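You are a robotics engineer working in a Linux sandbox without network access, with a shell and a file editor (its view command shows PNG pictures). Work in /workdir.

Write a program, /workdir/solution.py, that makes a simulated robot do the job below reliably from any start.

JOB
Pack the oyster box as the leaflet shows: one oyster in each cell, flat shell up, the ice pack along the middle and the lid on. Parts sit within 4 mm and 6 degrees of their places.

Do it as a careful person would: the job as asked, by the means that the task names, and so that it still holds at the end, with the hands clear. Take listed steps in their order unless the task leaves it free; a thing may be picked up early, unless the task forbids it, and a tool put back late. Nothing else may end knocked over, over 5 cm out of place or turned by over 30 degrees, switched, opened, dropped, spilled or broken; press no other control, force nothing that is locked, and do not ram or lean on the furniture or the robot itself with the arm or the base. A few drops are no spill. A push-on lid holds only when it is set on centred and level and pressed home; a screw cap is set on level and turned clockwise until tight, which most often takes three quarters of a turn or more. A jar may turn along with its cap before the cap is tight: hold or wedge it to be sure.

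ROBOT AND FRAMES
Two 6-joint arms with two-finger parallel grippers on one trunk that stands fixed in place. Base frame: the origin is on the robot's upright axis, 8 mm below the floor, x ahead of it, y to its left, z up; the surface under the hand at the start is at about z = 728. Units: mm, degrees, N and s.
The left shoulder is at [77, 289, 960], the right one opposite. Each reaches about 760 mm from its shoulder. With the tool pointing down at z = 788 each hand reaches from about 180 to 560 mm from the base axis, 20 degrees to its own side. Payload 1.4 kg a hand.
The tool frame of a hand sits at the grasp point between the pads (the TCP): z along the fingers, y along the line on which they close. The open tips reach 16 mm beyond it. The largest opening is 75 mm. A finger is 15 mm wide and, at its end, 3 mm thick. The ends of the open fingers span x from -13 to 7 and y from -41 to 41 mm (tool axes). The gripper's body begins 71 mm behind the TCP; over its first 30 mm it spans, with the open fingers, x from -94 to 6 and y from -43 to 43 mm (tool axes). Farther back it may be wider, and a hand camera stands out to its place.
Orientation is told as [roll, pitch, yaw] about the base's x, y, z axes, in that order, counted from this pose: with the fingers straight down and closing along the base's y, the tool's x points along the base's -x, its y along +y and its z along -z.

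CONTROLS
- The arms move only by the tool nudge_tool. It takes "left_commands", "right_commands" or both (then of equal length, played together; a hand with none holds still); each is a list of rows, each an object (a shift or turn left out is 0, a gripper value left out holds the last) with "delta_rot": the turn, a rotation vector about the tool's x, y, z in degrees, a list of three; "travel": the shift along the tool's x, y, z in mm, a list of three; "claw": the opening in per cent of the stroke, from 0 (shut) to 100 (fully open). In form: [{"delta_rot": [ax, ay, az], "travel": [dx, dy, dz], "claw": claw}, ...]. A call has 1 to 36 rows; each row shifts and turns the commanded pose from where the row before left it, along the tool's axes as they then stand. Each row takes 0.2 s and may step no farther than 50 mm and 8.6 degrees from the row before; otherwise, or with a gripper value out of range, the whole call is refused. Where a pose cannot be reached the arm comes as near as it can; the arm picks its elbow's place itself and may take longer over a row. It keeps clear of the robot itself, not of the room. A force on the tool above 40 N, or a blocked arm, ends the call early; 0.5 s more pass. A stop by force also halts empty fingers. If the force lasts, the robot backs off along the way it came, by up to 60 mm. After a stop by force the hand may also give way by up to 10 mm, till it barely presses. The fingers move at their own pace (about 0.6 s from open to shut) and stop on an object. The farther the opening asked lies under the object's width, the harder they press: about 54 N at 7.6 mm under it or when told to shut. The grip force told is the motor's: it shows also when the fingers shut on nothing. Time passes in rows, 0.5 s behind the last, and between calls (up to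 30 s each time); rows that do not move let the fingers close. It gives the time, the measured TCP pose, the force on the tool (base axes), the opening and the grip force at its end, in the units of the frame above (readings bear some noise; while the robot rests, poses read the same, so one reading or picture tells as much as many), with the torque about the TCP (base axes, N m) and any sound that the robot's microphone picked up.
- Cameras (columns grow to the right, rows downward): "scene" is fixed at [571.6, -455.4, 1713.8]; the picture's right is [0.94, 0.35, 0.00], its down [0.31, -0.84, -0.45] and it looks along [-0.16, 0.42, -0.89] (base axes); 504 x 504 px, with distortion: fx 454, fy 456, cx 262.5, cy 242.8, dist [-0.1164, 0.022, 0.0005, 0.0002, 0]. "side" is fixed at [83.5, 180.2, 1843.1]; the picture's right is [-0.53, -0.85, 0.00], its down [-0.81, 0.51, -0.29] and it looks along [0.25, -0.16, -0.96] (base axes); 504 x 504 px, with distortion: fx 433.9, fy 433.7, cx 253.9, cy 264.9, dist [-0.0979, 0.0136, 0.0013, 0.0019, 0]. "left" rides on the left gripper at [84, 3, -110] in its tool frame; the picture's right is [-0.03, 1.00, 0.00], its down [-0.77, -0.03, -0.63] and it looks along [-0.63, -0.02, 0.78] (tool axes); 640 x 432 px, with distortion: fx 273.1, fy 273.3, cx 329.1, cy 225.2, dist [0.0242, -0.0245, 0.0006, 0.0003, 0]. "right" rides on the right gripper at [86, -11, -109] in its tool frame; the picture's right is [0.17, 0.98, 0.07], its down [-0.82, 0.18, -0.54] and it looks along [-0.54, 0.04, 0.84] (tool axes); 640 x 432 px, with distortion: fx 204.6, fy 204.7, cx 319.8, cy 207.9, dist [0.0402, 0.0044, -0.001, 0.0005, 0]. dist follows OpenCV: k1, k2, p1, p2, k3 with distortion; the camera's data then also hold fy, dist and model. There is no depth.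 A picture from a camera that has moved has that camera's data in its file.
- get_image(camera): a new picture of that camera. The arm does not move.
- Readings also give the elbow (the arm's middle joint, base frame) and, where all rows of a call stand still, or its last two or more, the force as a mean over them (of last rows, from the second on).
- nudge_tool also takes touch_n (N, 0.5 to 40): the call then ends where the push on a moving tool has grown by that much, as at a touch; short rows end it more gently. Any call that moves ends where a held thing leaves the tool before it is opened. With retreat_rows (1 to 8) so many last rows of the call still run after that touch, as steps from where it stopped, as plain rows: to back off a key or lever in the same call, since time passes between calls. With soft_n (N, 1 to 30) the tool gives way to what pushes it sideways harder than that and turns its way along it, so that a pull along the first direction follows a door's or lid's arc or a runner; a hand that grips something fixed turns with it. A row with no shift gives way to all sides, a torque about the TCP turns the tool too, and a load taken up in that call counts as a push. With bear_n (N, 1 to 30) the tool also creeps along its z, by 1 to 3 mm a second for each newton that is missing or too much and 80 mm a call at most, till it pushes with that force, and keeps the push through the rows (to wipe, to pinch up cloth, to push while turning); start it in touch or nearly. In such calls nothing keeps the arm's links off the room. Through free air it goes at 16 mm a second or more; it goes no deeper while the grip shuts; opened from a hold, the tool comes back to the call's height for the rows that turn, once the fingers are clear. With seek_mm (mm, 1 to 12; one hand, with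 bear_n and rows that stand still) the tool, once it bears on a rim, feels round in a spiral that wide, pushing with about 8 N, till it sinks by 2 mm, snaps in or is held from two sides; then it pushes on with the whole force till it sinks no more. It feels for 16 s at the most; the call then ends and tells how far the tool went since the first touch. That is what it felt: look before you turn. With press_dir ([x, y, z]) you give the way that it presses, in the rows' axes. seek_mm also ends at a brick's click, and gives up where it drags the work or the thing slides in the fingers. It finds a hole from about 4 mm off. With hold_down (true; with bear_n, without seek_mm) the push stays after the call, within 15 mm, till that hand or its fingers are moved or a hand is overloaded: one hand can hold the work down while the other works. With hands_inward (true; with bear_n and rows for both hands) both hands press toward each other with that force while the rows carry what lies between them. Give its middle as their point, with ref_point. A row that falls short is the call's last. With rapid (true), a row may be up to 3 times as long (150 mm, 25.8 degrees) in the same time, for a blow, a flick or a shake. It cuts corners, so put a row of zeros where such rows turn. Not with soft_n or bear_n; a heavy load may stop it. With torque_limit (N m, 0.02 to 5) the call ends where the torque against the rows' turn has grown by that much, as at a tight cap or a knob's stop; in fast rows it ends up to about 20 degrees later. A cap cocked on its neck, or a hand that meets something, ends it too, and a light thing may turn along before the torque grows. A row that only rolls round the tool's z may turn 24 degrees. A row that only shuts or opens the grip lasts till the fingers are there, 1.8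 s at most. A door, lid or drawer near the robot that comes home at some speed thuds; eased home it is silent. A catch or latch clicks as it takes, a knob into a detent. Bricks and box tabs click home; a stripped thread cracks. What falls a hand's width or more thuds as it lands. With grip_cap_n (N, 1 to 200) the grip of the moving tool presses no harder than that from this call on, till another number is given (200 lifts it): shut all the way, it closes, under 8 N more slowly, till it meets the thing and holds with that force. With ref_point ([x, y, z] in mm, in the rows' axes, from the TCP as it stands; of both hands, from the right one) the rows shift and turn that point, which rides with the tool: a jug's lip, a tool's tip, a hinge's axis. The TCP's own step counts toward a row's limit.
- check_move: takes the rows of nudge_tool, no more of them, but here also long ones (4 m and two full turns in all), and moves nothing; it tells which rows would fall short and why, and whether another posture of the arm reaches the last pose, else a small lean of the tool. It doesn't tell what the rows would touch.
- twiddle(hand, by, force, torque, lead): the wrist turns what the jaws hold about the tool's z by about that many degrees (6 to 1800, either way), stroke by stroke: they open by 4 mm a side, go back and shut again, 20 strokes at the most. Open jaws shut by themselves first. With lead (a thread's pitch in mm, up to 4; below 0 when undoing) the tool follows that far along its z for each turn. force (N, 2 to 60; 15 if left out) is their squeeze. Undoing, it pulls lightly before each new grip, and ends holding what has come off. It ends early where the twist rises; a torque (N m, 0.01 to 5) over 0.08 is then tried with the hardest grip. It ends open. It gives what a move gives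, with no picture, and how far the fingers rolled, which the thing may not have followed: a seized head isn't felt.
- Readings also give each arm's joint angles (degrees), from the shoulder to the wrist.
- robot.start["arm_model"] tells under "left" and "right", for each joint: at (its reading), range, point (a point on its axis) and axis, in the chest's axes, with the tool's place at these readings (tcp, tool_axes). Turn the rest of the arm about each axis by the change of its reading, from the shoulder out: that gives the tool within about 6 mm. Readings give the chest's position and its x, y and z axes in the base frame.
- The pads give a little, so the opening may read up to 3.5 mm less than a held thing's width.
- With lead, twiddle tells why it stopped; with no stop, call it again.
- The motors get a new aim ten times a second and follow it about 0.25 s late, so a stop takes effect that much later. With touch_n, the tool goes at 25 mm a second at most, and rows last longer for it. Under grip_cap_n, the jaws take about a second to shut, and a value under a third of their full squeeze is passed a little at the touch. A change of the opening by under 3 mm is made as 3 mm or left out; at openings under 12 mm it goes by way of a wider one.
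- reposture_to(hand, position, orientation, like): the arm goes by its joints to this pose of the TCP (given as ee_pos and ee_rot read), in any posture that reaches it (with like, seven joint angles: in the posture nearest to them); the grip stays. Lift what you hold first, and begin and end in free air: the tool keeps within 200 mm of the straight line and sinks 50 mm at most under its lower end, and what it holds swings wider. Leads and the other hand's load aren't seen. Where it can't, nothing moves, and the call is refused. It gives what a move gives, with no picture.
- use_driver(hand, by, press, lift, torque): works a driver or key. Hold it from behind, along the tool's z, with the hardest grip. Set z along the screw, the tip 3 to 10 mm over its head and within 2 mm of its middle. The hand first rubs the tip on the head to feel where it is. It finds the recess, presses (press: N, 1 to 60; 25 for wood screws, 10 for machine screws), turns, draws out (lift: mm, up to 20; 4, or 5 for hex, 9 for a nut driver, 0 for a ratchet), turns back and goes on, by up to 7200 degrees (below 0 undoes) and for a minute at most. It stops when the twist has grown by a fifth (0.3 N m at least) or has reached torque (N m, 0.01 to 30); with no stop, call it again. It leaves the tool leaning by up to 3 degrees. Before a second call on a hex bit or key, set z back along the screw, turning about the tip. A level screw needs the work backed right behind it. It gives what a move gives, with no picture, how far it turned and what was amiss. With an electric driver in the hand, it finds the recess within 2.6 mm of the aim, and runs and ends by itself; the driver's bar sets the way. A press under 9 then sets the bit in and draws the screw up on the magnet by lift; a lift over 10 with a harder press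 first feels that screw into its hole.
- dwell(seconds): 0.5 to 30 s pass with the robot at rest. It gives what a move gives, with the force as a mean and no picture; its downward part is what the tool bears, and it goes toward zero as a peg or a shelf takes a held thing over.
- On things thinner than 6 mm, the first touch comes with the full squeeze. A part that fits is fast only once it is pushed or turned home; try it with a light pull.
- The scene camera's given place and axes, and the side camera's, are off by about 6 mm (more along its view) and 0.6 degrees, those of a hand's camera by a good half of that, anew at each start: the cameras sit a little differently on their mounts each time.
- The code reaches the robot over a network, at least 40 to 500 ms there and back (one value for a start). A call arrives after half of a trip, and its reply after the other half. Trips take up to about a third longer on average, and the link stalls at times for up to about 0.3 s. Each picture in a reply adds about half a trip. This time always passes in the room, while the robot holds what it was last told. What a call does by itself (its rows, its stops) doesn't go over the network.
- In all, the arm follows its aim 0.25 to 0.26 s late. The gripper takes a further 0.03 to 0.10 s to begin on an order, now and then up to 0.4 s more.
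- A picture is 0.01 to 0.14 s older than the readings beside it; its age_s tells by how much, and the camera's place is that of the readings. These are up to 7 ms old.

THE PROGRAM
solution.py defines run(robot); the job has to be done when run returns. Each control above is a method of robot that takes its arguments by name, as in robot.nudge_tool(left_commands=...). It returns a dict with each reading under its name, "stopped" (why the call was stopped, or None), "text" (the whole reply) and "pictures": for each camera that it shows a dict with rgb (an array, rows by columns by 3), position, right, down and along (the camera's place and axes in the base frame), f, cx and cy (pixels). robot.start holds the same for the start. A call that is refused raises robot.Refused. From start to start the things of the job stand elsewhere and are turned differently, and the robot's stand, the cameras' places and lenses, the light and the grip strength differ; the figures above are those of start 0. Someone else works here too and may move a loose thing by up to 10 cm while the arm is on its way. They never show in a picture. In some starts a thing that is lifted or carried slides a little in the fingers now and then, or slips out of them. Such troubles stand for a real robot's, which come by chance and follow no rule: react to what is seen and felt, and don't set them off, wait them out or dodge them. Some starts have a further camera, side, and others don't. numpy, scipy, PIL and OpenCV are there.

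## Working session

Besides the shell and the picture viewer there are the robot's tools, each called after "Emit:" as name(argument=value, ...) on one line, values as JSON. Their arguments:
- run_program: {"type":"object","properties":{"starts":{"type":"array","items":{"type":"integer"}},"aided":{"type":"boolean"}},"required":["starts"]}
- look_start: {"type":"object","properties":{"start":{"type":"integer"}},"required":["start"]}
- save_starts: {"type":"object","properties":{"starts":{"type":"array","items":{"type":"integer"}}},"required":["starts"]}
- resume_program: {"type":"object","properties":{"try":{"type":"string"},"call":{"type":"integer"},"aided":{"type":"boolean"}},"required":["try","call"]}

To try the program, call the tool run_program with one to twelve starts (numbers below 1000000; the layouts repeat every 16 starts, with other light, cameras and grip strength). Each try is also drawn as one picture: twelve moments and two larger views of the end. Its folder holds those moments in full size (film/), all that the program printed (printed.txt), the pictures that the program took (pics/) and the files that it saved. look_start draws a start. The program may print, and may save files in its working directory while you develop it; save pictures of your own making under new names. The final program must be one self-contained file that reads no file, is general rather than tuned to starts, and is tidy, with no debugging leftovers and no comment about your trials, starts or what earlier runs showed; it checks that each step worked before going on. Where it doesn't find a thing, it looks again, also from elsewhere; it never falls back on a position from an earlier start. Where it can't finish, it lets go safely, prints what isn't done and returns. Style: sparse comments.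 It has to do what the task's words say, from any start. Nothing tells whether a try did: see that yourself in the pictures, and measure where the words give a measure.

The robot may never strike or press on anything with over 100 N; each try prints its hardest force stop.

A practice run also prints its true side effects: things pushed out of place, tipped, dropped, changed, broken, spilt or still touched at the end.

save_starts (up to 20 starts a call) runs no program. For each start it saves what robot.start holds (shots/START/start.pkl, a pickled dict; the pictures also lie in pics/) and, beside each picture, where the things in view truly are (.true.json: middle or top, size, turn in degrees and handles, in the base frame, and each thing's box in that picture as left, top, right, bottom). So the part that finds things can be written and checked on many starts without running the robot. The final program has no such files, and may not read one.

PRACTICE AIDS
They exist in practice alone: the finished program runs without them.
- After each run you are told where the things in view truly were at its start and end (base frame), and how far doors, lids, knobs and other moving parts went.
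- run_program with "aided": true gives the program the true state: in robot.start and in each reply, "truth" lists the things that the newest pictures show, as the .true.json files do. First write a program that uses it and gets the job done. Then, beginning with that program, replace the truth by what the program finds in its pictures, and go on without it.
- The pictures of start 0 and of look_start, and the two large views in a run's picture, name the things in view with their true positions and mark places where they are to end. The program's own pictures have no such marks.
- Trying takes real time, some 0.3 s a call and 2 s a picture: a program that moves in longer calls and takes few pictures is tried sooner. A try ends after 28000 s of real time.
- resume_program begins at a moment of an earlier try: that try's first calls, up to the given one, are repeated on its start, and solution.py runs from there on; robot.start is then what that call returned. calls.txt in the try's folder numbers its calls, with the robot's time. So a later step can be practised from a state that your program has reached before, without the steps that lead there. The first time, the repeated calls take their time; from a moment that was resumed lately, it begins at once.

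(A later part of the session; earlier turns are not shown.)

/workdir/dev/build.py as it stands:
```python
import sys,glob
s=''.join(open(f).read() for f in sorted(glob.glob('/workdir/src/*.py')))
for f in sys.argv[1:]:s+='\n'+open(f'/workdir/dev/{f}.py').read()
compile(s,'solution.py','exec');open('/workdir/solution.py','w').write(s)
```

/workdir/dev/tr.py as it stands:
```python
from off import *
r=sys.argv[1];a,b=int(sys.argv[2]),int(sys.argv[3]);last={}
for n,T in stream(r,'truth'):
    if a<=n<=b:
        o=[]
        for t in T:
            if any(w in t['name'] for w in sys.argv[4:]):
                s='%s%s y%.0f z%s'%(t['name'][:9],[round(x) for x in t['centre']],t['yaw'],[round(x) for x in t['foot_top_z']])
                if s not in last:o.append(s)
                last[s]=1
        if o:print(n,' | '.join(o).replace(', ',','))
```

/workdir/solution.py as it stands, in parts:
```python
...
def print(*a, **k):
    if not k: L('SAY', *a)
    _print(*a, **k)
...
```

```bash
cd /workdir/dev; export OMP_NUM_THREADS=1 OPENBLAS_NUM_THREADS=1; python3 tr.py 051_start106 335 452 cupped | cut -c1-200; awk '$1>=653 && $1<=735' ../runs/051_start106/out.txt | grep -v "MISFIT 0.[0-6]" | grep -v -E " ck|align|SEARCH" | cut -c1-130
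```

```text
339 cupped oy[522,-9,739] y167 z[727,752] | cupped oy[448,9,739] y164 z[727,752] | cupped oy[371,28,739] y166 z[727,752] | cupped oy[467,104,739] y165 z[727,752] | cupped oy[309,-219,744] y-132 z[731,
356 cupped oy[320,-213,744] y-118 z[731,756]
376 cupped oy[314,-242,744] y-127 z[731,756]
397 cupped oy[394,121,813] y166 z[800,827]
400 cupped oy[392,122,754] y165 z[740,768]
404 cupped oy[395,123,741] y167 z[726,757]
413 cupped oy[381,123,739] y-178 z[727,752]
438 cupped oy[521,-8,739] y167 z[727,752] | cupped oy[447,10,739] y164 z[727,752] | cupped oy[370,29,739] y166 z[727,752] | cupped oy[466,105,739] y165 z[727,752] | cupped oy[380,124,740] y-178 z[726,
443 cupped oy[519,-6,739] y168 z[727,752] | cupped oy[446,11,739] y165 z[727,752] | cupped oy[368,30,739] y166 z[727,752] | cupped oy[464,106,739] y166 z[727,752] | cupped oy[378,134,739] y173 z[727,7
653 t2351   LOCATED oyster [376. 152. 729.]
653 t2351  MISFIT 3.62 oyster [-6.1 13.1  0.1  0.   0.   3.5]
653 t2351  GRIP left oyster [376. 152. 729.] x27 p-0 r-12 to [390. 153. 729.]
658 t2402   steer [2.9 0.2 41.5|-0.6 -0.9 0.3] -> [-3.6 1.0 7.4|-0.5 1.3 0.0]
660 t2405   steer [-4.2 1.1 7.4|-0.5 1.3 0.1] -> [2.1 -0.6 -9.3|-0.7 0.1 -0.0]
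661 t2408   steer [2.1 -0.6 -9.3|-0.7 0.1 -0.0] -> [4.9 -1.6 -1.3|-1.2 -0.9 0.0]
662 t2410   steer [4.9 -1.6 -1.3|-1.2 -0.9 0.0] -> [2.7 -0.8 -0.4|-0.4 -0.6 -0.0]
663 t2413   steer [7.1 -2.2 33.1|-0.4 -0.6 -0.0] -> [1.8 -0.1 -6.9|-0.8 0.3 0.3]
664 t2415   steer [1.8 -0.1 -6.9|-0.8 0.3 0.3] -> [1.0 0.4 0.1|-0.3 0.2 0.1]
667 t2419    TEXT stopped in row 4 (left hand): the held thing left the tool; the commanded pose is now the measured one
668 t2420 SAY Trying again: the left arm was stopped: stopped in row 4 (left hand): the held thing left the tool; the commanded po
668 t2420  RECOVER oyster
669 t2422   gap 5.0 -> 5.9 F 0
670 t2426   steer [0.0 -0.0 -59.1|0.0 0.0 0.0] -> [-0.9 0.9 4.1|0.0 -0.2 -0.0]
675 t2447   LOCATED box [443.  77. 722.]
680 t2471   LOCATED oyster [373. 144. 729.]
680 t2471  MISFIT 4.04 oyster [-10.4  12.3   1.3   0.1   0.1  -2.1]
680 t2471  GRIP left oyster [373. 144. 729.] x27 p-5 r-8 to [388. 150. 727.]
683 t2512   steer [-5.9 0.1 51.8|0.4 0.6 0.2] -> [0.8 0.8 6.7|0.8 -0.6 -0.0]
685 t2516   steer [1.0 -0.0 6.5|0.7 -0.9 -0.3] -> [1.9 -1.1 -3.9|-0.3 -0.3 -0.2]
686 t2518   steer [1.9 -1.1 -3.9|-0.3 -0.3 -0.2] -> [1.7 -0.3 3.5|-0.2 -0.6 0.3]
687 t2520   steer [1.7 -0.3 3.5|-0.2 -0.6 0.3] -> [-2.6 0.7 -2.1|0.1 0.7 0.1]
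688 t2522   steer [0.2 -0.5 31.7|0.1 0.7 0.1] -> [0.7 -0.5 -2.1|-0.3 0.0 -0.3]
689 t2524   steer [0.7 -0.5 -2.1|-0.3 0.0 -0.3] -> [-0.1 0.8 2.2|-0.1 0.1 0.2]
690 t2526   steer [-0.1 0.8 2.2|-0.1 0.1 0.2] -> [0.5 -0.7 -0.9|-0.5 0.0 -0.1]
693 t2533  steer [1.3 -1.2 -73.0|-0.5 0.1 -0.2] -> [0.3 0.1 1.9|0.0 -0.2 0.1]
693 t2533  PUT oyster
695 t2537   lean [-2. -3.] 3.0
696 t2542   steer [2.8 -1.1 6.5|3.4 0.0 -0.4] -> [-0.2 1.0 -0.4|0.1 0.1 0.1]
697 t2545   steer [-0.2 1.0 50.1|0.1 0.1 0.1] -> [-3.4 0.3 -3.2|-0.4 0.6 -0.3]
697 t2545   height 10.8
699 t2549   steer [-3.4 0.2 0.5|-0.7 0.1 -1.0] -> [-0.9 0.9 0.1|0.2 0.2 0.1]
700 t2552   steer [-0.9 0.9 11.6|0.2 0.2 0.1] -> [0.2 1.1 1.6|0.0 0.5 0.2]
700 t2552   height 0.1
702 t2556   steer [-0.5 -0.6 -10.6|-0.0 0.9 -1.6] -> [0.9 -0.4 4.4|0.2 -0.1 -0.3]
703 t2558   steer [0.9 -0.4 4.4|0.2 -0.1 -0.3] -> [-0.7 -0.4 0.9|0.4 0.3 -0.0]
704 t2561   steer [-0.7 -0.4 12.4|0.4 0.3 -0.0] -> [-2.1 1.9 0.9|0.7 0.2 -0.1]
704 t2561   height -0.5
706 t2564     TEXT stopped in row 6 (left hand): the held thing left the tool; the commanded pose is now the measured one
707 t2566 SAY Trying again: the left arm was stopped: stopped in row 6 (left hand): the held thing left the tool; the commanded po
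707 t2566  RECOVER oyster
708 t2567   gap 5.0 -> 5.9 F 0
709 t2571   steer [-0.0 0.0 -59.8|0.0 0.0 0.0] -> [0.0 1.0 1.8|0.1 -0.1 0.1]
714 t2593   LOCATED box [442.  77. 723.]
719 t2619   LOCATED oyster [387. 146. 729.]
719 t2619  MISFIT 1.62 oyster [-3.5 -1.2  0.   0.   0.   9.7]
719 t2619  GRIP left oyster [387. 146. 729.] x-7 p-0 r-4 to [387. 150. 729.]
722 t2659   steer [-4.0 0.3 51.2|0.0 0.1 0.1] -> [-0.9 0.5 -1.1|0.3 -0.0 0.0]
724 t2663   steer [0.2 -0.2 33.2|0.4 0.0 0.2] -> [-2.4 0.7 3.1|0.4 0.5 0.1]
725 t2665   steer [-2.4 0.7 3.1|0.4 0.5 0.1] -> [-2.4 0.3 3.0|0.5 0.5 -0.0]
726 t2667   steer [-2.4 0.3 3.0|0.5 0.5 -0.0] -> [-2.2 0.5 3.0|0.4 0.5 0.1]
727 t2669   steer [-2.2 0.5 3.0|0.4 0.5 0.1] -> [-2.2 0.1 2.9|0.4 0.4 -0.0]
728 t2671   steer [-2.2 0.1 2.9|0.4 0.4 -0.0] -> [-2.1 -0.0 2.8|0.4 0.4 0.0]
729 t2673   steer [-2.1 -0.0 2.8|0.4 0.4 0.0] -> [-1.9 0.5 2.6|0.4 0.3 0.1]
731 t2676 SAY Trying again: the oyster is not in the fingers.
731 t2676  RECOVER oyster
732 t2678   gap 5.0 -> 5.9 F 0
733 t2682   steer [0.0 0.0 -66.9|0.0 0.0 0.0] -> [-1.4 1.9 -2.2|0.1 -0.6 -0.1]
```

```bash
cd /workdir/dev; python3 build.py; cd ..; wc solution.py; cat src/09_job.py
```

```text
  2385  13972 118114 solution.py


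# ---------------------------------------------------------------- the job

# Poses of the left hand (place, roll, pitch, yaw) for the first look around; the right hand's are their counterparts.
SURVEY = [(300, 150, 980, 0, 0, 0), (420, 130, 930, 0, -20, -10), (380, 160, 900, 0, 0, -100),
          (400, 420, 880, -15, 0, -90), (350, 520, 900, -15, -15, -25), (330, 520, 900, 0, -10, 20),
          (300, 500, 930, 0, 0, 120), (400, 350, 900, 15, 0, 100), (450, 380, 900, 0, -25, 0),
          (320, 350, 900, 0, 8, 0), (430, 250, 870, 20, -5, -30), (350, 120, 900, 10, 0, 65)]
DOUBT_IN_HAND = {"long divider": (1.5, 0.6, 1.2, 0.6, 1.5, 0.5), "short divider": (1.5, 0.6, 1.2, 0.6, 1.5, 0.5),
                 "oyster": (2.5, 1.5, 1, 0.8, 0.8, 3), "ice pack": (2, 1, 1, 2, 1, 1), "lid": (2, 1, 1, 0.6, 1, 0.6)}
DOUBT_SLID = (5, 0.7, 4, 0.7, 7, 0.7)
DOUBT_OF_VIEW = (1, 1, 1, 0.25, 0.25, 0.25)
PATIENCE = 6
# The leaflet's steps: what goes in, where, how high, and the sets of turns to choose from.
STEPS = [("long divider", [(0, 0)], FLOOR, [(0, 180)]),
         ("short divider", [(-41, 0), (41, 0)], FLOOR, [(90, -90)]),
         ("oyster", CELLS, FLOOR, [(90,), (-90,)]),
         ("ice pack", [(0, 0)], DIVIDER_TOP, [(0, 180)]),
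         ("lid", [(0, 0)], RIM - LID_PLUG, [(0, 180)])]


def drawn_back(hand):
    """The pose from which the open fingers come straight down round a thing."""
    return shift(*22 * unit(UP - hand[2, 1] * hand[:3, 1])) @ hand


def fit_in_hand(part, views, scene, reach):
    """Like fit_twin, for a held part that may have swung in the fingers, or slid up to this reach."""
    twin, fit = fit_twin(part, part.pose, views, scene, DOUBT_IN_HAND[part.kind], 40)
    sunk = [part.pose @ shift(z=-reach / 2) @ turn_y(pitch) for pitch in (-10, 10) if reach]
    while True:
        poses = [twin.pose] if convincing(part, fit) else [part.pose] + sunk
        slid, slid_fit = max((fit_twin(part, pose @ shift(x), views, scene, DOUBT_SLID, 150)
                              for pose in poses for x in range(-reach, reach + 1, 12)), key=lambda found: merit(found[1]))
        if slid_fit.share <= fit.share + (0.045 if "divider" in part.kind else 0.07):
            return twin, fit
        twin, fit = slid, slid_fit


class Errand:
    """A held part on its way to a place, which is given in the frame of the anchor."""

    def __init__(self, leg, source, target):
        self.part, self.arm, self.holding, self.origin = leg.part, leg.arm, leg.holding, leg.part.pose
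        self.source, self.old_place = source, inverse(source.pose) @ self.origin
        self.target, self.new_place = target, inverse(target.pose) @ leg.goal
        if source is not TRUNK:
            pitch, (x, y) = BLOCK_PITCH * source.scale, self.old_place[:2, 3]
            slot = shift(x, pitch * round(y / pitch), BLOCK_PLATE * source.scale)
            self.old_place = slot @ turn_z(180 * (self.old_place[0, 0] < 0))
        self.set_out()

    def head_for(self, anchor, place):
        self.anchor, self.place, self.lean, self.watcher, self.tries = anchor, place, np.eye(4), None, 0
        self.to_box = anchor is not TRUNK and anchor.kind == "box"

    def set_out(self):
        self.head_for(self.target, self.new_place)

    def turn_back(self):
        self.head_for(self.source, self.old_place)

    @property
    def goal(self):
        return self.anchor.pose @ self.place

    @property
    def height(self):
        return (self.arm.pose - self.hand(0))[2, 3]

    @property
    def miss(self):
        return to_twist(inverse(self.goal) @ self.part.pose)[[0, 1, 5]]

    def hand(self, height, x=0.0, y=0.0, yaw=0.0, pitch=0.0):
        """The hand's pose that holds the part so far off its place."""
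        pose = self.goal @ from_twist((x, y, 0, 0, pitch, yaw)) @ self.lean
        return self.arm.above(pose @ inverse(self.arm.held), height)

    def trace(self, offsets):
        self.arm.follow(self.arm.solve(np.array([self.hand(*offset) for offset in offsets])), touching=True)

    def wiggle(self, top, bottom, sway, count=30):
        """Lowers the part, swaying it in x, y and yaw, so that it finds its way in."""
        steps = np.arange(count + 1)
        sways = sway * np.sin(steps[:, None] * (1.05, 1.05, 0.63) + (1.57, 0, 0))
        sways *= ramp(np.minimum(steps, count - steps), 0, 3)[:, None]
        self.trace(np.c_[np.linspace(top, bottom, count + 1), sways])

    def expect_below(self, height):
        if self.height > height:
            raise Trouble(f"the {self.part.kind} caught on something")


class Job:
    def __init__(self, robot):
        self.arms, self.table = [Arm(robot, side) for side in SHOULDER], Table()
        self.planner = Planner(self.arms, self.table)
        self.part, self.errand, self.homes = None, None, {}
        self.left_to_do = [kind for kind, *_ in STEPS]

    # Looking

    def picture(self, arm):
        view = arm.picture()
        view.mask([arm.solids()[3], TRUNK] + self.planner.other(arm).solids()[:5])
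        return view

    def tour(self, arm):
        views, arm.gains = [], np.eye(3)
        for x, y, z, roll, pitch, yaw in SURVEY:
            if arm.side == "right":
                y, roll, yaw = 20 - 0.8 * y, -roll, -yaw
            q = backward(arm.side, shift(x, y, z) @ turn_z(yaw) @ turn_y(pitch) @ turn_x(roll) @ DOWN)
            arm.travel([np.clip(q, JOINT_LOW + 0.1, JOINT_HIGH - 0.1)], gap=STROKE)
            views.append(arm.picture())
        arm.travel([arm.home])
        trim_camera(arm, views)
        return views

    def survey(self):
        """Calibrates the arms and finds all things."""
        table = self.table
        table.parts = []
        for arm in self.arms:
            arm.resync()
        self.arms[1].travel([self.arms[1].home])
        views = self.tour(self.arms[0]) + self.tour(self.arms[1])
        calibration = Calibration(self.arms, views)
        for width in (20, 12, 8, 4, 2, 1, 0.7, 0.5, 0.5):
            calibration.step(width)
        table.find_lid(views)
        for kind in ("box", "ice pack", None):
            for width in (3, 2, 1.5, 1):
                calibration.step(width, table, table.parts)
            if kind:
                table.find(kind, views)
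        table.find_leaflet(views)
        dividers = table.find_dividers(views)
        table.find_oysters(views)
        oysters = table.every("oyster")
        views += self.look(self.arms[:1], dividers, 3, views)
        views += self.look(self.arms[:1], table.parts[:2], 1, views, stretched=True)
        views += self.look(self.arms[1:], oysters, 1, views, stretched=True)
        for part in oysters + 2 * table.every("ice pack"):
            views += self.look(self.arms[1:], [part], 1, views)
        calibration = Calibration(self.arms, views)
        for width in (12, 8, 5, 4, 3, 2, 1.5, 1, 0.7, 0.6, 0.6):
            calibration.step(width, table, table.parts[:3] * (width < 4))
        table.add_dividers(views)
        table.study_oysters(views)
        table.find_pan(views, np.array([part.middle for part in oysters]))
        table.surely_top = np.vstack([part.corners for part in table.parts])
        self.homes = {part: part.pose for part in table.every("block") + table.every("box")}

    def look(self, arms, parts, count, known=(), stretched=False):
        views = []
        for _ in range(count):
            arm, q = self.planner.viewpoint(arms, parts, [*known, *views], stretched=stretched)
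            self.move(arm, q, STROKE)
            views.append(self.picture(arm))
        return views

    def riders(self, part):
        return [rider for rider in self.table.riders(part) if all(rider is not arm.load for arm in self.arms)]

    def confirm(self, part, views, doubt=None):
        """Corrects the pose of a standing part from these views. A divider's block may have gone along with it."""
        riders, block = self.riders(part), self.table.the("block")
        doubt = doubt or level(4, 3, 120 / part.shape.radius, 0.3)
        twin, fit = fit_twice(part, part.pose, views, self.table.without(part, *riders), doubt, riders)
        if not convincing(part, fit):
            raise Trouble(f"the {part.kind} is not where it was")
        if "divider" in part.kind and part in self.riders(block):
            others = [other for other in (block, *self.riders(block)) if other is not part]
            moved = [other.at(twin.pose @ inverse(part.pose) @ other.pose) for other in others]
            if support(moved, views, [twin, *moved]).share > support(others, views, [twin, *others]).share:
                riders = others
        part.move(twin.pose, riders)

    def sight(self, holder, views):
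        """Finds the box or the block as it stands to the first view's camera, and fits the other views to it."""
        riders = self.riders(holder)
        holder.move(levelled(holder.pose, self.table.height), riders)
        self.confirm(holder, views, level(4, 4, 0.8, 1.8, 0.2))
        first = views[0].pose
        if len(views) > 1:
            for view in views:
                register(view, [holder, *riders], self.table.parts, DOUBT_OF_VIEW)
            change = first @ inverse(views[0].pose)
            holder.move(change @ holder.pose, riders)
            for view in views:
                view.pose = change @ view.pose

    def inspect(self, errand, strict=True, reach=0):
        """Finds the held part and its place, as they stand to the hand."""
        part, arm = errand.part, errand.arm
        self.check_hold(arm)
        views = [self.picture(each) for each in (arm, errand.watcher) if each]
        part.pose = arm.pose @ arm.held
        if errand.anchor is not TRUNK:
            self.sight(errand.anchor, views)
        twin, fit = fit_in_hand(part, views, self.table.without(part), reach)
        if convincing(part, fit):
            part.pose, arm.held = twin.pose, inverse(arm.pose) @ twin.pose
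        elif strict and fit.length > 25:
            raise Trouble(f"the {part.kind} is not in the fingers as it was")

    def locate(self, part):
        """Looks at a part, and for it if it is no longer there; tells whether it was found."""
        arms, views, riders = [arm for arm in self.arms if not arm.load], [], self.riders(part)
        for least in (1, 1, 0) if part.pattern else (0.85, 0.8, 0):
            views += self.look(arms, [part], 2, views)
            twin, fit = self.table.search(part, riders, views)
            if fit.share > least and fit.length > 16 * len(views) and convincing(twin, fit):
                part.move(twin.pose, riders)
                return True
        return False

    # Moving

    def move(self, arm, q, gap=None):
        other = self.planner.other(arm)
        if joint_room(q) < 0:
            raise Trouble(f"the {arm.side} arm does not reach there")
        if not other.load:
            self.park(other)
        arm.travel(self.planner.route(arm, q, gap), 30 if arm.load else 40, gap)

    def park(self, arm):
        if np.abs(arm.q - arm.home).max() > 5:
            other = self.planner.other(arm)
            try:
                way = self.planner.route(arm, arm.home)
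            except Trouble:
                other.travel(self.planner.route(other, other.home))
                way = self.planner.route(arm, arm.home)
            arm.travel(way)

    def lose(self, arm):
        """Takes it that what the hand held lies beneath it now."""
        part, arm.load = arm.load, None
        part.pose = self.table.lacking(part, *self.riders(part)).set_down(part, arm.pose @ arm.held)

    def check_hold(self, arm):
        kind, width = arm.load.kind, grip_width(arm.load)
        widest = width + 1 if kind == "oyster" and not arm.load.by_end else 1.1 * width + 0.4
        if not max(1, 0.8 * width - 4) < arm.gap < widest:
            self.lose(arm)
            raise Trouble(f"the {kind} is not in the fingers")

    def grip(self, leg):
        part, arm = leg.part, leg.arm
        self.part = part
        hand, in_cell = part.pose @ leg.taking, part.kind == "oyster" and self.planner.in_box(part.pose)
        hover = 12 if in_cell else 0
        self.move(arm, arm.solve(arm.above(hand, self.planner.headroom(part, hand))), STROKE)
        views = [self.picture(arm)]
        self.confirm(part, views)
        part.failed_grasps += (leg.taking,)
        hand = part.pose @ leg.taking
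        arm.steer(arm.above(drawn_back(hand), hover), gap=self.planner.opening(arm, part, hand))
        arm.expect_down_at(drawn_back(hand), hover + 11)
        self.confirm(part, views + [self.picture(arm)])
        hand = part.pose @ leg.taking
        arm.settle(arm.above(drawn_back(hand), hover), 2.8, 4 if in_cell else 2)
        arm.settle(hand, 1.5, 7)
        arm.expect_down_at(hand, 5)
        if in_cell:
            self.sight(self.table.the("box"), [self.picture(arm)])
        x, y, z = (inverse(arm.pose) @ part.pose @ leg.taking)[:3, 3]
        if in_cell and abs(y) > 7:
            raise Trouble("a finger came down outside the oyster's cell")
        arm.shut(12 if part.by_end else 200)
        arm.load, arm.held = part, shift(x, 0, z) @ inverse(leg.holding)
        self.check_hold(arm)
        part.failed_grasps = ()

    def release(self, arm):
        part, arm.load = arm.load, None
        gap = self.planner.opening(arm, part, arm.pose)
        for _ in range(3):
            if arm.loosen(gap):
                break
            arm.steer(arm.above(arm.pose, 3), touching=True)
        else:
            arm.set_gap(gap)
        hand = arm.pose
        arm.steer(arm.above(drawn_back(hand), 0), 5, touching=True)
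        arm.steer(arm.above(hand, self.planner.headroom(part, hand)), 12)
        arm.set_gap(STROKE)

    def slide(self, leg):
        part, arm, riders = leg.part, leg.arm, self.riders(leg.part)
        self.grip(leg)
        try:
            arm.steer(leg.goal @ inverse(arm.held), 5, touching=True)
        finally:
            part.move(levelled(arm.pose @ arm.held, self.table.height), riders)
            self.release(arm)
        self.confirm(part, [self.picture(arm)])
        part.move(levelled(part.pose, self.table.height), riders)

    def roll_upright(self, oyster):
        self.part = oyster
        arm, (first, last) = self.planner.stroke(oyster)
        self.move(arm, arm.solve(arm.above(first, self.planner.headroom(oyster, first))), 4)
        for pose in first, last, arm.above(last, self.planner.headroom(oyster, last)):
            arm.steer(pose, 4, touching=True)
        self.find_again(oyster)

    def find_again(self, oyster):
        oyster.pose = self.table.lacking(oyster).set_down(oyster, oyster.pose)
        if not self.locate(oyster):
            raise Trouble("the oyster rolled away")

    def pick(self, leg):
        self.grip(leg)
        leg.arm.steer(self.planner.lift(leg.arm), touching=True)
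        self.check_hold(leg.arm)

    def slot_in(self, errand):
        """Dips one end of a divider into the box and leans it on the wall, so that the other end clears the rim."""
        part, arm, scale = errand.part, errand.arm, self.table.scale
        rim, dip = (RIM - FLOOR) * scale, 8 / part.shape.high[0] / DEG
        dipped = raised(errand.goal @ [turn_y(dip), turn_y(-dip)] @ inverse(arm.held), rim)
        end = (1, -1)[joint_room(arm.solve(dipped)).argmax()]
        arm.settle(errand.hand(rim + 12, -5 * end, pitch=dip * end), 2, 4)
        arm.steer(errand.hand(rim, -5 * end, pitch=dip * end), 4)
        stops = (rim, -5, dip), (rim, 5, dip), (rim - 9, 10, 0.4 * dip), (rim - 15, 9, 0)
        errand.trace([(height, x * end, 0, 0, pitch * end) for a, b in zip(stops, stops[1:])
                      for height, x, pitch in np.linspace(a, b, 7)[1:]])
        errand.expect_below(rim - 7)
        if not self.hangs_level(errand):
            raise Trouble(f"one end of the {part.kind} caught on the rim")
        for sway in (0, 2, 0.8), (0, 3, 1.3), (0, 3.5, 1.8):
            arm.settle(errand.hand(43 * scale), 1.7, 2, touching=True)
            errand.wiggle(41 * scale, 24 * scale, sway)
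            if self.hangs_level(errand) and errand.height < 31 * scale:
                break
        else:
            raise Trouble(f"the {part.kind} does not find its slots")
        errand.wiggle(24 * scale, -2, (0, 1, 0.4), 14)
        errand.expect_below(18 * scale)
        for _ in range(3):
            arm.press(-8 * UP)
            self.inspect(errand, strict=False)
            if errand.height < 3 and abs(part.pose[2, 0]) < 2 * DEG:
                return
            self.shift_grip(errand)
        raise Trouble(f"the {part.kind} does not go down to the bottom")

    def shift_grip(self, errand):
        """Lets a divider that stands in its slots settle, and takes it anew."""
        arm = errand.arm
        arm.set_gap(16)
        arm.steer(arm.above(arm.pose, 4), touching=True)
        for height in 9, 0:
            arm.steer(arm.above(errand.goal @ errand.holding, height), 4, touching=True)
        arm.set_gap(0)
        arm.held = inverse(errand.holding)

    def hangs_level(self, errand):
        self.inspect(errand)
        return abs(errand.part.pose[2, 0]) < 2.5 * DEG

    def ease_in(self, errand, depth, sway):
        """Lowers a part into a shallow seat."""
        arm, depth = errand.arm, depth * self.table.scale
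        arm.steer(errand.hand(depth + 5), 4)
        self.inspect(errand)
        arm.settle(errand.hand(depth + 4), 1, 6)
        errand.wiggle(depth + 2, -4, sway)

    def stand_in_block(self, errand):
        for offset in 0, 1.2, -1.2:
            errand.place = errand.old_place @ shift(y=offset)
            self.ease_in(errand, BLOCK_TOP - BLOCK_PLATE + 3, (0, 1, 0.4))
            if errand.height < 4:
                return
        raise Trouble(f"the {errand.part.kind} does not go back into the block")

    def lay_down(self, errand):
        arm = errand.arm
        arm.steer(errand.hand(self.planner.rise(errand.goal) - 9))
        arm.steer(errand.hand(14), 6)
        errand.expect_below(22)
        self.inspect(errand)
        offset = -errand.part.drift
        for tolerance in 1.2, 1.4, 1.6, 2, 2.4:
            arm.settle(errand.hand(10, *offset), 1.5, 3)
            arm.steer(errand.hand(-1.5, *offset), 3, touching=True)
            if errand.height > 2:
                arm.steer(errand.hand(-5, *offset), 3, touching=True)
            errand.expect_below(6)
            self.inspect(errand, strict=False)
            miss = errand.miss + errand.part.drift
            if not errand.to_box or np.linalg.norm(miss * (1, 1, 0.5)) < tolerance:
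                break
            offset = np.clip(offset - 0.5 * miss, -3.5, 3.5)

    def hold_suits(self, errand):
        """Whether the part, as it now sits in the fingers, can be brought into its place."""
        arm = errand.arm
        if errand.part.kind == "oyster":
            errand.lean, space = self.planner.lean(arm, errand.goal)
            return space > -3.5
        height = 50 if "divider" in errand.part.kind else 10
        return difference(errand.hand(height) @ arm.held, errand.goal)[1] < 2.5

    def put(self, errand):
        part, arm, box = errand.part, errand.arm, self.table.the("box")
        may_turn_back = errand.to_box and not self.planner.in_box(errand.origin)
        errand.tries += 1
        if may_turn_back and errand.tries > 4:
            return self.put_back(errand)
        self.move(arm, arm.solve(errand.hand(self.planner.rise(errand.goal))))
        if overturned(errand.origin):
            return self.put_overturned(errand)
        if errand.to_box and part.kind != "oyster":
            part.pose = arm.pose @ arm.held
            errand.watcher, q = self.planner.viewpoint([self.planner.other(arm)], [part, box], [self.picture(arm)],
                                                       arm.solids(arm.solve(errand.hand(0))))
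            self.move(errand.watcher, q, STROKE)
        self.inspect(errand, reach=24 if errand.watcher else 0)
        if errand.to_box and not self.hold_suits(errand) and may_turn_back:
            return self.put_back(errand)
        if "divider" in part.kind:
            return self.put_divider(errand)
        if errand.to_box and part.kind == "lid":
            self.ease_in(errand, LID_PLUG, (2, 2, 0.5))
            arm.press(-28 * UP)
            errand.expect_below(4)
        else:
            self.lay_down(errand)
        part.pose = errand.goal @ levelled(inverse(errand.goal) @ arm.pose @ arm.held, 0)
        self.release(arm)
        at_release = errand.miss
        self.review(errand, [self.picture(each) for each in (arm, errand.watcher) if each])
        if errand.to_box and (part.kind == "ice pack" or misfit(part.pose, [errand.goal]) > 0.55):
            self.review(errand, self.look(self.arms, [box, part], 2))
        part.drift = np.clip(0.7 * errand.to_box * (errand.miss - at_release), -2.5, 2.5)

    def review(self, errand, views):
        """Measures how a part lies after it has been let go."""
        if errand.to_box:
            self.sight(errand.anchor, views)
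        self.confirm(errand.part, views, level(3, 3, 120 / errand.part.shape.radius, 0.5, 0.5))

    def put_divider(self, errand):
        if errand.to_box:
            self.slot_in(errand)
        else:
            self.stand_in_block(errand)
        errand.part.pose = errand.goal
        self.release(errand.arm)

    def put_overturned(self, errand):
        errand.arm.steer(errand.hand(1), 4, touching=True)
        errand.part.pose = errand.goal
        self.release(errand.arm)
        self.find_again(errand.part)

    def put_back(self, errand):
        errand.turn_back()
        try:
            self.put(errand)
        except Trouble:
            errand.set_out()
            raise

    # Packing

    def misfit(self, part, slot):
        return misfit(part.pose, self.table.the("box").pose @ slot)

    def advance(self, parts, slots):
        """Does the next carry toward these slots, or the slides that it needs; tells whether it did any."""
        block, box = self.table.the("block"), self.table.the("box")
        if all(arm.load is None for arm in self.arms):
            pairs = [(part, slot) for part, slot in self.planner.assignment(parts, slots)[1]
                     if self.misfit(part, slot) > (0.92 if part.failed_grasps else 0.75)]
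            if not pairs:
                return False
            if fallen := [part for part in parts if part.kind == "oyster" and lies_on_side(part.pose)]:
                self.roll_upright(fallen[0])
                return True
            leg = self.planner.any_carry(pairs)
            self.part = leg.part if leg else pairs[0][0]
            if (leg is None or leg.strain > 6) and self.bring_nearer(self.part):
                return True
            if leg is None and self.shift_box():
                return True
            if leg is None and self.part.kind == "oyster":
                leg = self.planner.any_carry(pairs, by_end=True)
            if leg is None:
                raise Trouble(f"no hand can bring the {self.part.kind} to its place")
            source = block if "divider" in leg.part.kind and leg.part in self.riders(block) else TRUNK
            self.errand = Errand(leg, source, box if self.planner.in_box(leg.goal) else TRUNK)
            self.pick(leg)
        self.put(self.errand)
        return True

    def bring_nearer(self, part):
        legs = self.planner.slides_into_reach(part)
        for leg in legs:
            self.slide(leg)
        return bool(legs)

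    def shift_box(self):
        leg = self.planner.box_slide()
        if leg:
            self.slide(leg)
        return bool(leg)

    def prepare_box(self):
        box = self.table.the("box")
        if difference(box.pose, self.homes[box])[0] < 8:
            self.shift_box()

    def tidy_up(self):
        """Slides the block or the box back if it has come far from its place."""
        for part, home in self.homes.items():
            if np.any(np.greater(difference(part.pose, home), (43, 25))):
                goals = between(part.pose, home, 12, 8)[-3:]
                leg = self.planner.slide(part, goals, np.arange(3, 0, -1))
                if leg is None:
                    raise Trouble(f"the {part.kind} cannot be slid back")
                self.slide(leg)
                return True
        return False

    def lift_hands(self):
        for arm in self.arms:
            if arm.load and arm.gap < 1:
                self.lose(arm)
            if not arm.load and arm.reading("gripper_force") > 5:
                arm.set_gap(arm.gap + 5)
            lowest = arm.pose @ arm.held if arm.load else raised(arm.pose, -30)
            floor = self.table.height + (RIM * self.table.scale + 14 if self.planner.in_box(lowest) else 35)
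            if lowest[2, 3] < floor - 5:
                arm.steer(arm.above(arm.pose, floor - lowest[2, 3]), 5, touching=True)

    def recover(self):
        """Gets the hands clear and sees how things stand."""
        self.lift_hands()
        block, box = self.table.the("block"), self.table.the("box")
        parts = [block] if self.part in self.riders(block) else [box] if self.errand else []
        if not any(arm.load for arm in self.arms):
            parts.append(self.part)
        for part in [part for part in parts if not self.locate(part)]:
            if not self.locate(part):
                raise Trouble(f"the {part.kind} was not found")
        for other in self.table.every("oyster"):
            if other is not self.part and other.clearance(self.part) < 3:
                self.locate(other)

    def persist(self, step, rounds):
        """Repeats a step until it has nothing more to do, taking stock whenever it went wrong."""
        troubles = []
        for _ in range(rounds):
            try:
                if troubles and self.part:
                    self.recover()
                if not step():
                    return
                troubles = []
            except Trouble as trouble:
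                troubles.append(str(trouble))
                if troubles.count(str(trouble)) > PATIENCE:
                    raise
                print(f"Trying again: {trouble}.")
        raise Trouble(troubles[-1] if troubles else f"the {self.part.kind} does not come to lie in its place")

    def attempt(self, step, rounds):
        """Like persist, for a step without which the packing can go on."""
        try:
            self.persist(step, rounds)
        except Trouble as trouble:
            print(f"Going on, though {trouble}.")
            self.lift_hands()

    def pack(self, kind, spots, height, turns):
        choices = [[[shift(*np.multiply((x, y, height), self.table.scale)) @ turn_z(yaw) for yaw in yaws]
                    for x, y in spots] for yaws in turns]
        parts = self.table.every(kind)
        slots = min(choices, key=lambda slots: self.planner.assignment(parts, slots)[0])
        self.persist(lambda: self.advance(parts, slots), 7 + 3 * len(parts))
        self.left_to_do.remove(kind)
        if kind in ("short divider", "ice pack"):
            self.attempt(self.tidy_up, 6)

    def let_go(self, arm):
        """Takes a held part back to where it came from or, failing that, lowers it until it rests on something."""
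        try:
            self.put_back(self.errand)
        except Trouble:
            while arm.load:
                hand = raised(arm.pose, -12)
                arm.steer(arm.above(hand, 0), 3, touching=True)
                if (arm.pose - hand)[2, 3] > 6:
                    arm.load.pose = arm.pose @ arm.held
                    self.release(arm)

    def withdraw(self):
        self.lift_hands()
        for arm in sorted(self.arms, key=lambda arm: arm.load is None):
            if arm.load:
                self.let_go(arm)
            self.park(arm)


def run(robot):
    job = Job(robot)
    try:
        job.persist(job.survey, 3)
        job.attempt(job.prepare_box, 3)
        for step in STEPS:
            job.pack(*step)
    except (Trouble, robot.Refused) as trouble:
        print(f"Giving up: {trouble}. Not packed: {', '.join(job.left_to_do)}.")
    else:
        print("The box is packed and closed.")
    try:
        job.withdraw()
    except (Trouble, robot.Refused) as trouble:
        print(f"The hands may not be clear: {trouble}.")
```

```bash
cd /workdir; grep -n -i -E "truth|open\(|pickle|imwrite|\.save|debug|print\(|start [0-9]|trial" solution.py; python3 -m pyflakes solution.py 2>&1 | head; python3 -c "import solution; print('ok')"; cp solution.py dev/old/solution_052.py; grep -c '#' solution.py
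```

```text
2330:                print(f"Trying again: {trouble}.")
2338:            print(f"Going on, though {trouble}.")
2379:        print(f"Giving up: {trouble}. Not packed: {', '.join(job.left_to_do)}.")
2381:        print("The box is packed and closed.")
2385:        print(f"The hands may not be clear: {trouble}.")
python3.13: No module named pyflakes
ok
19
```

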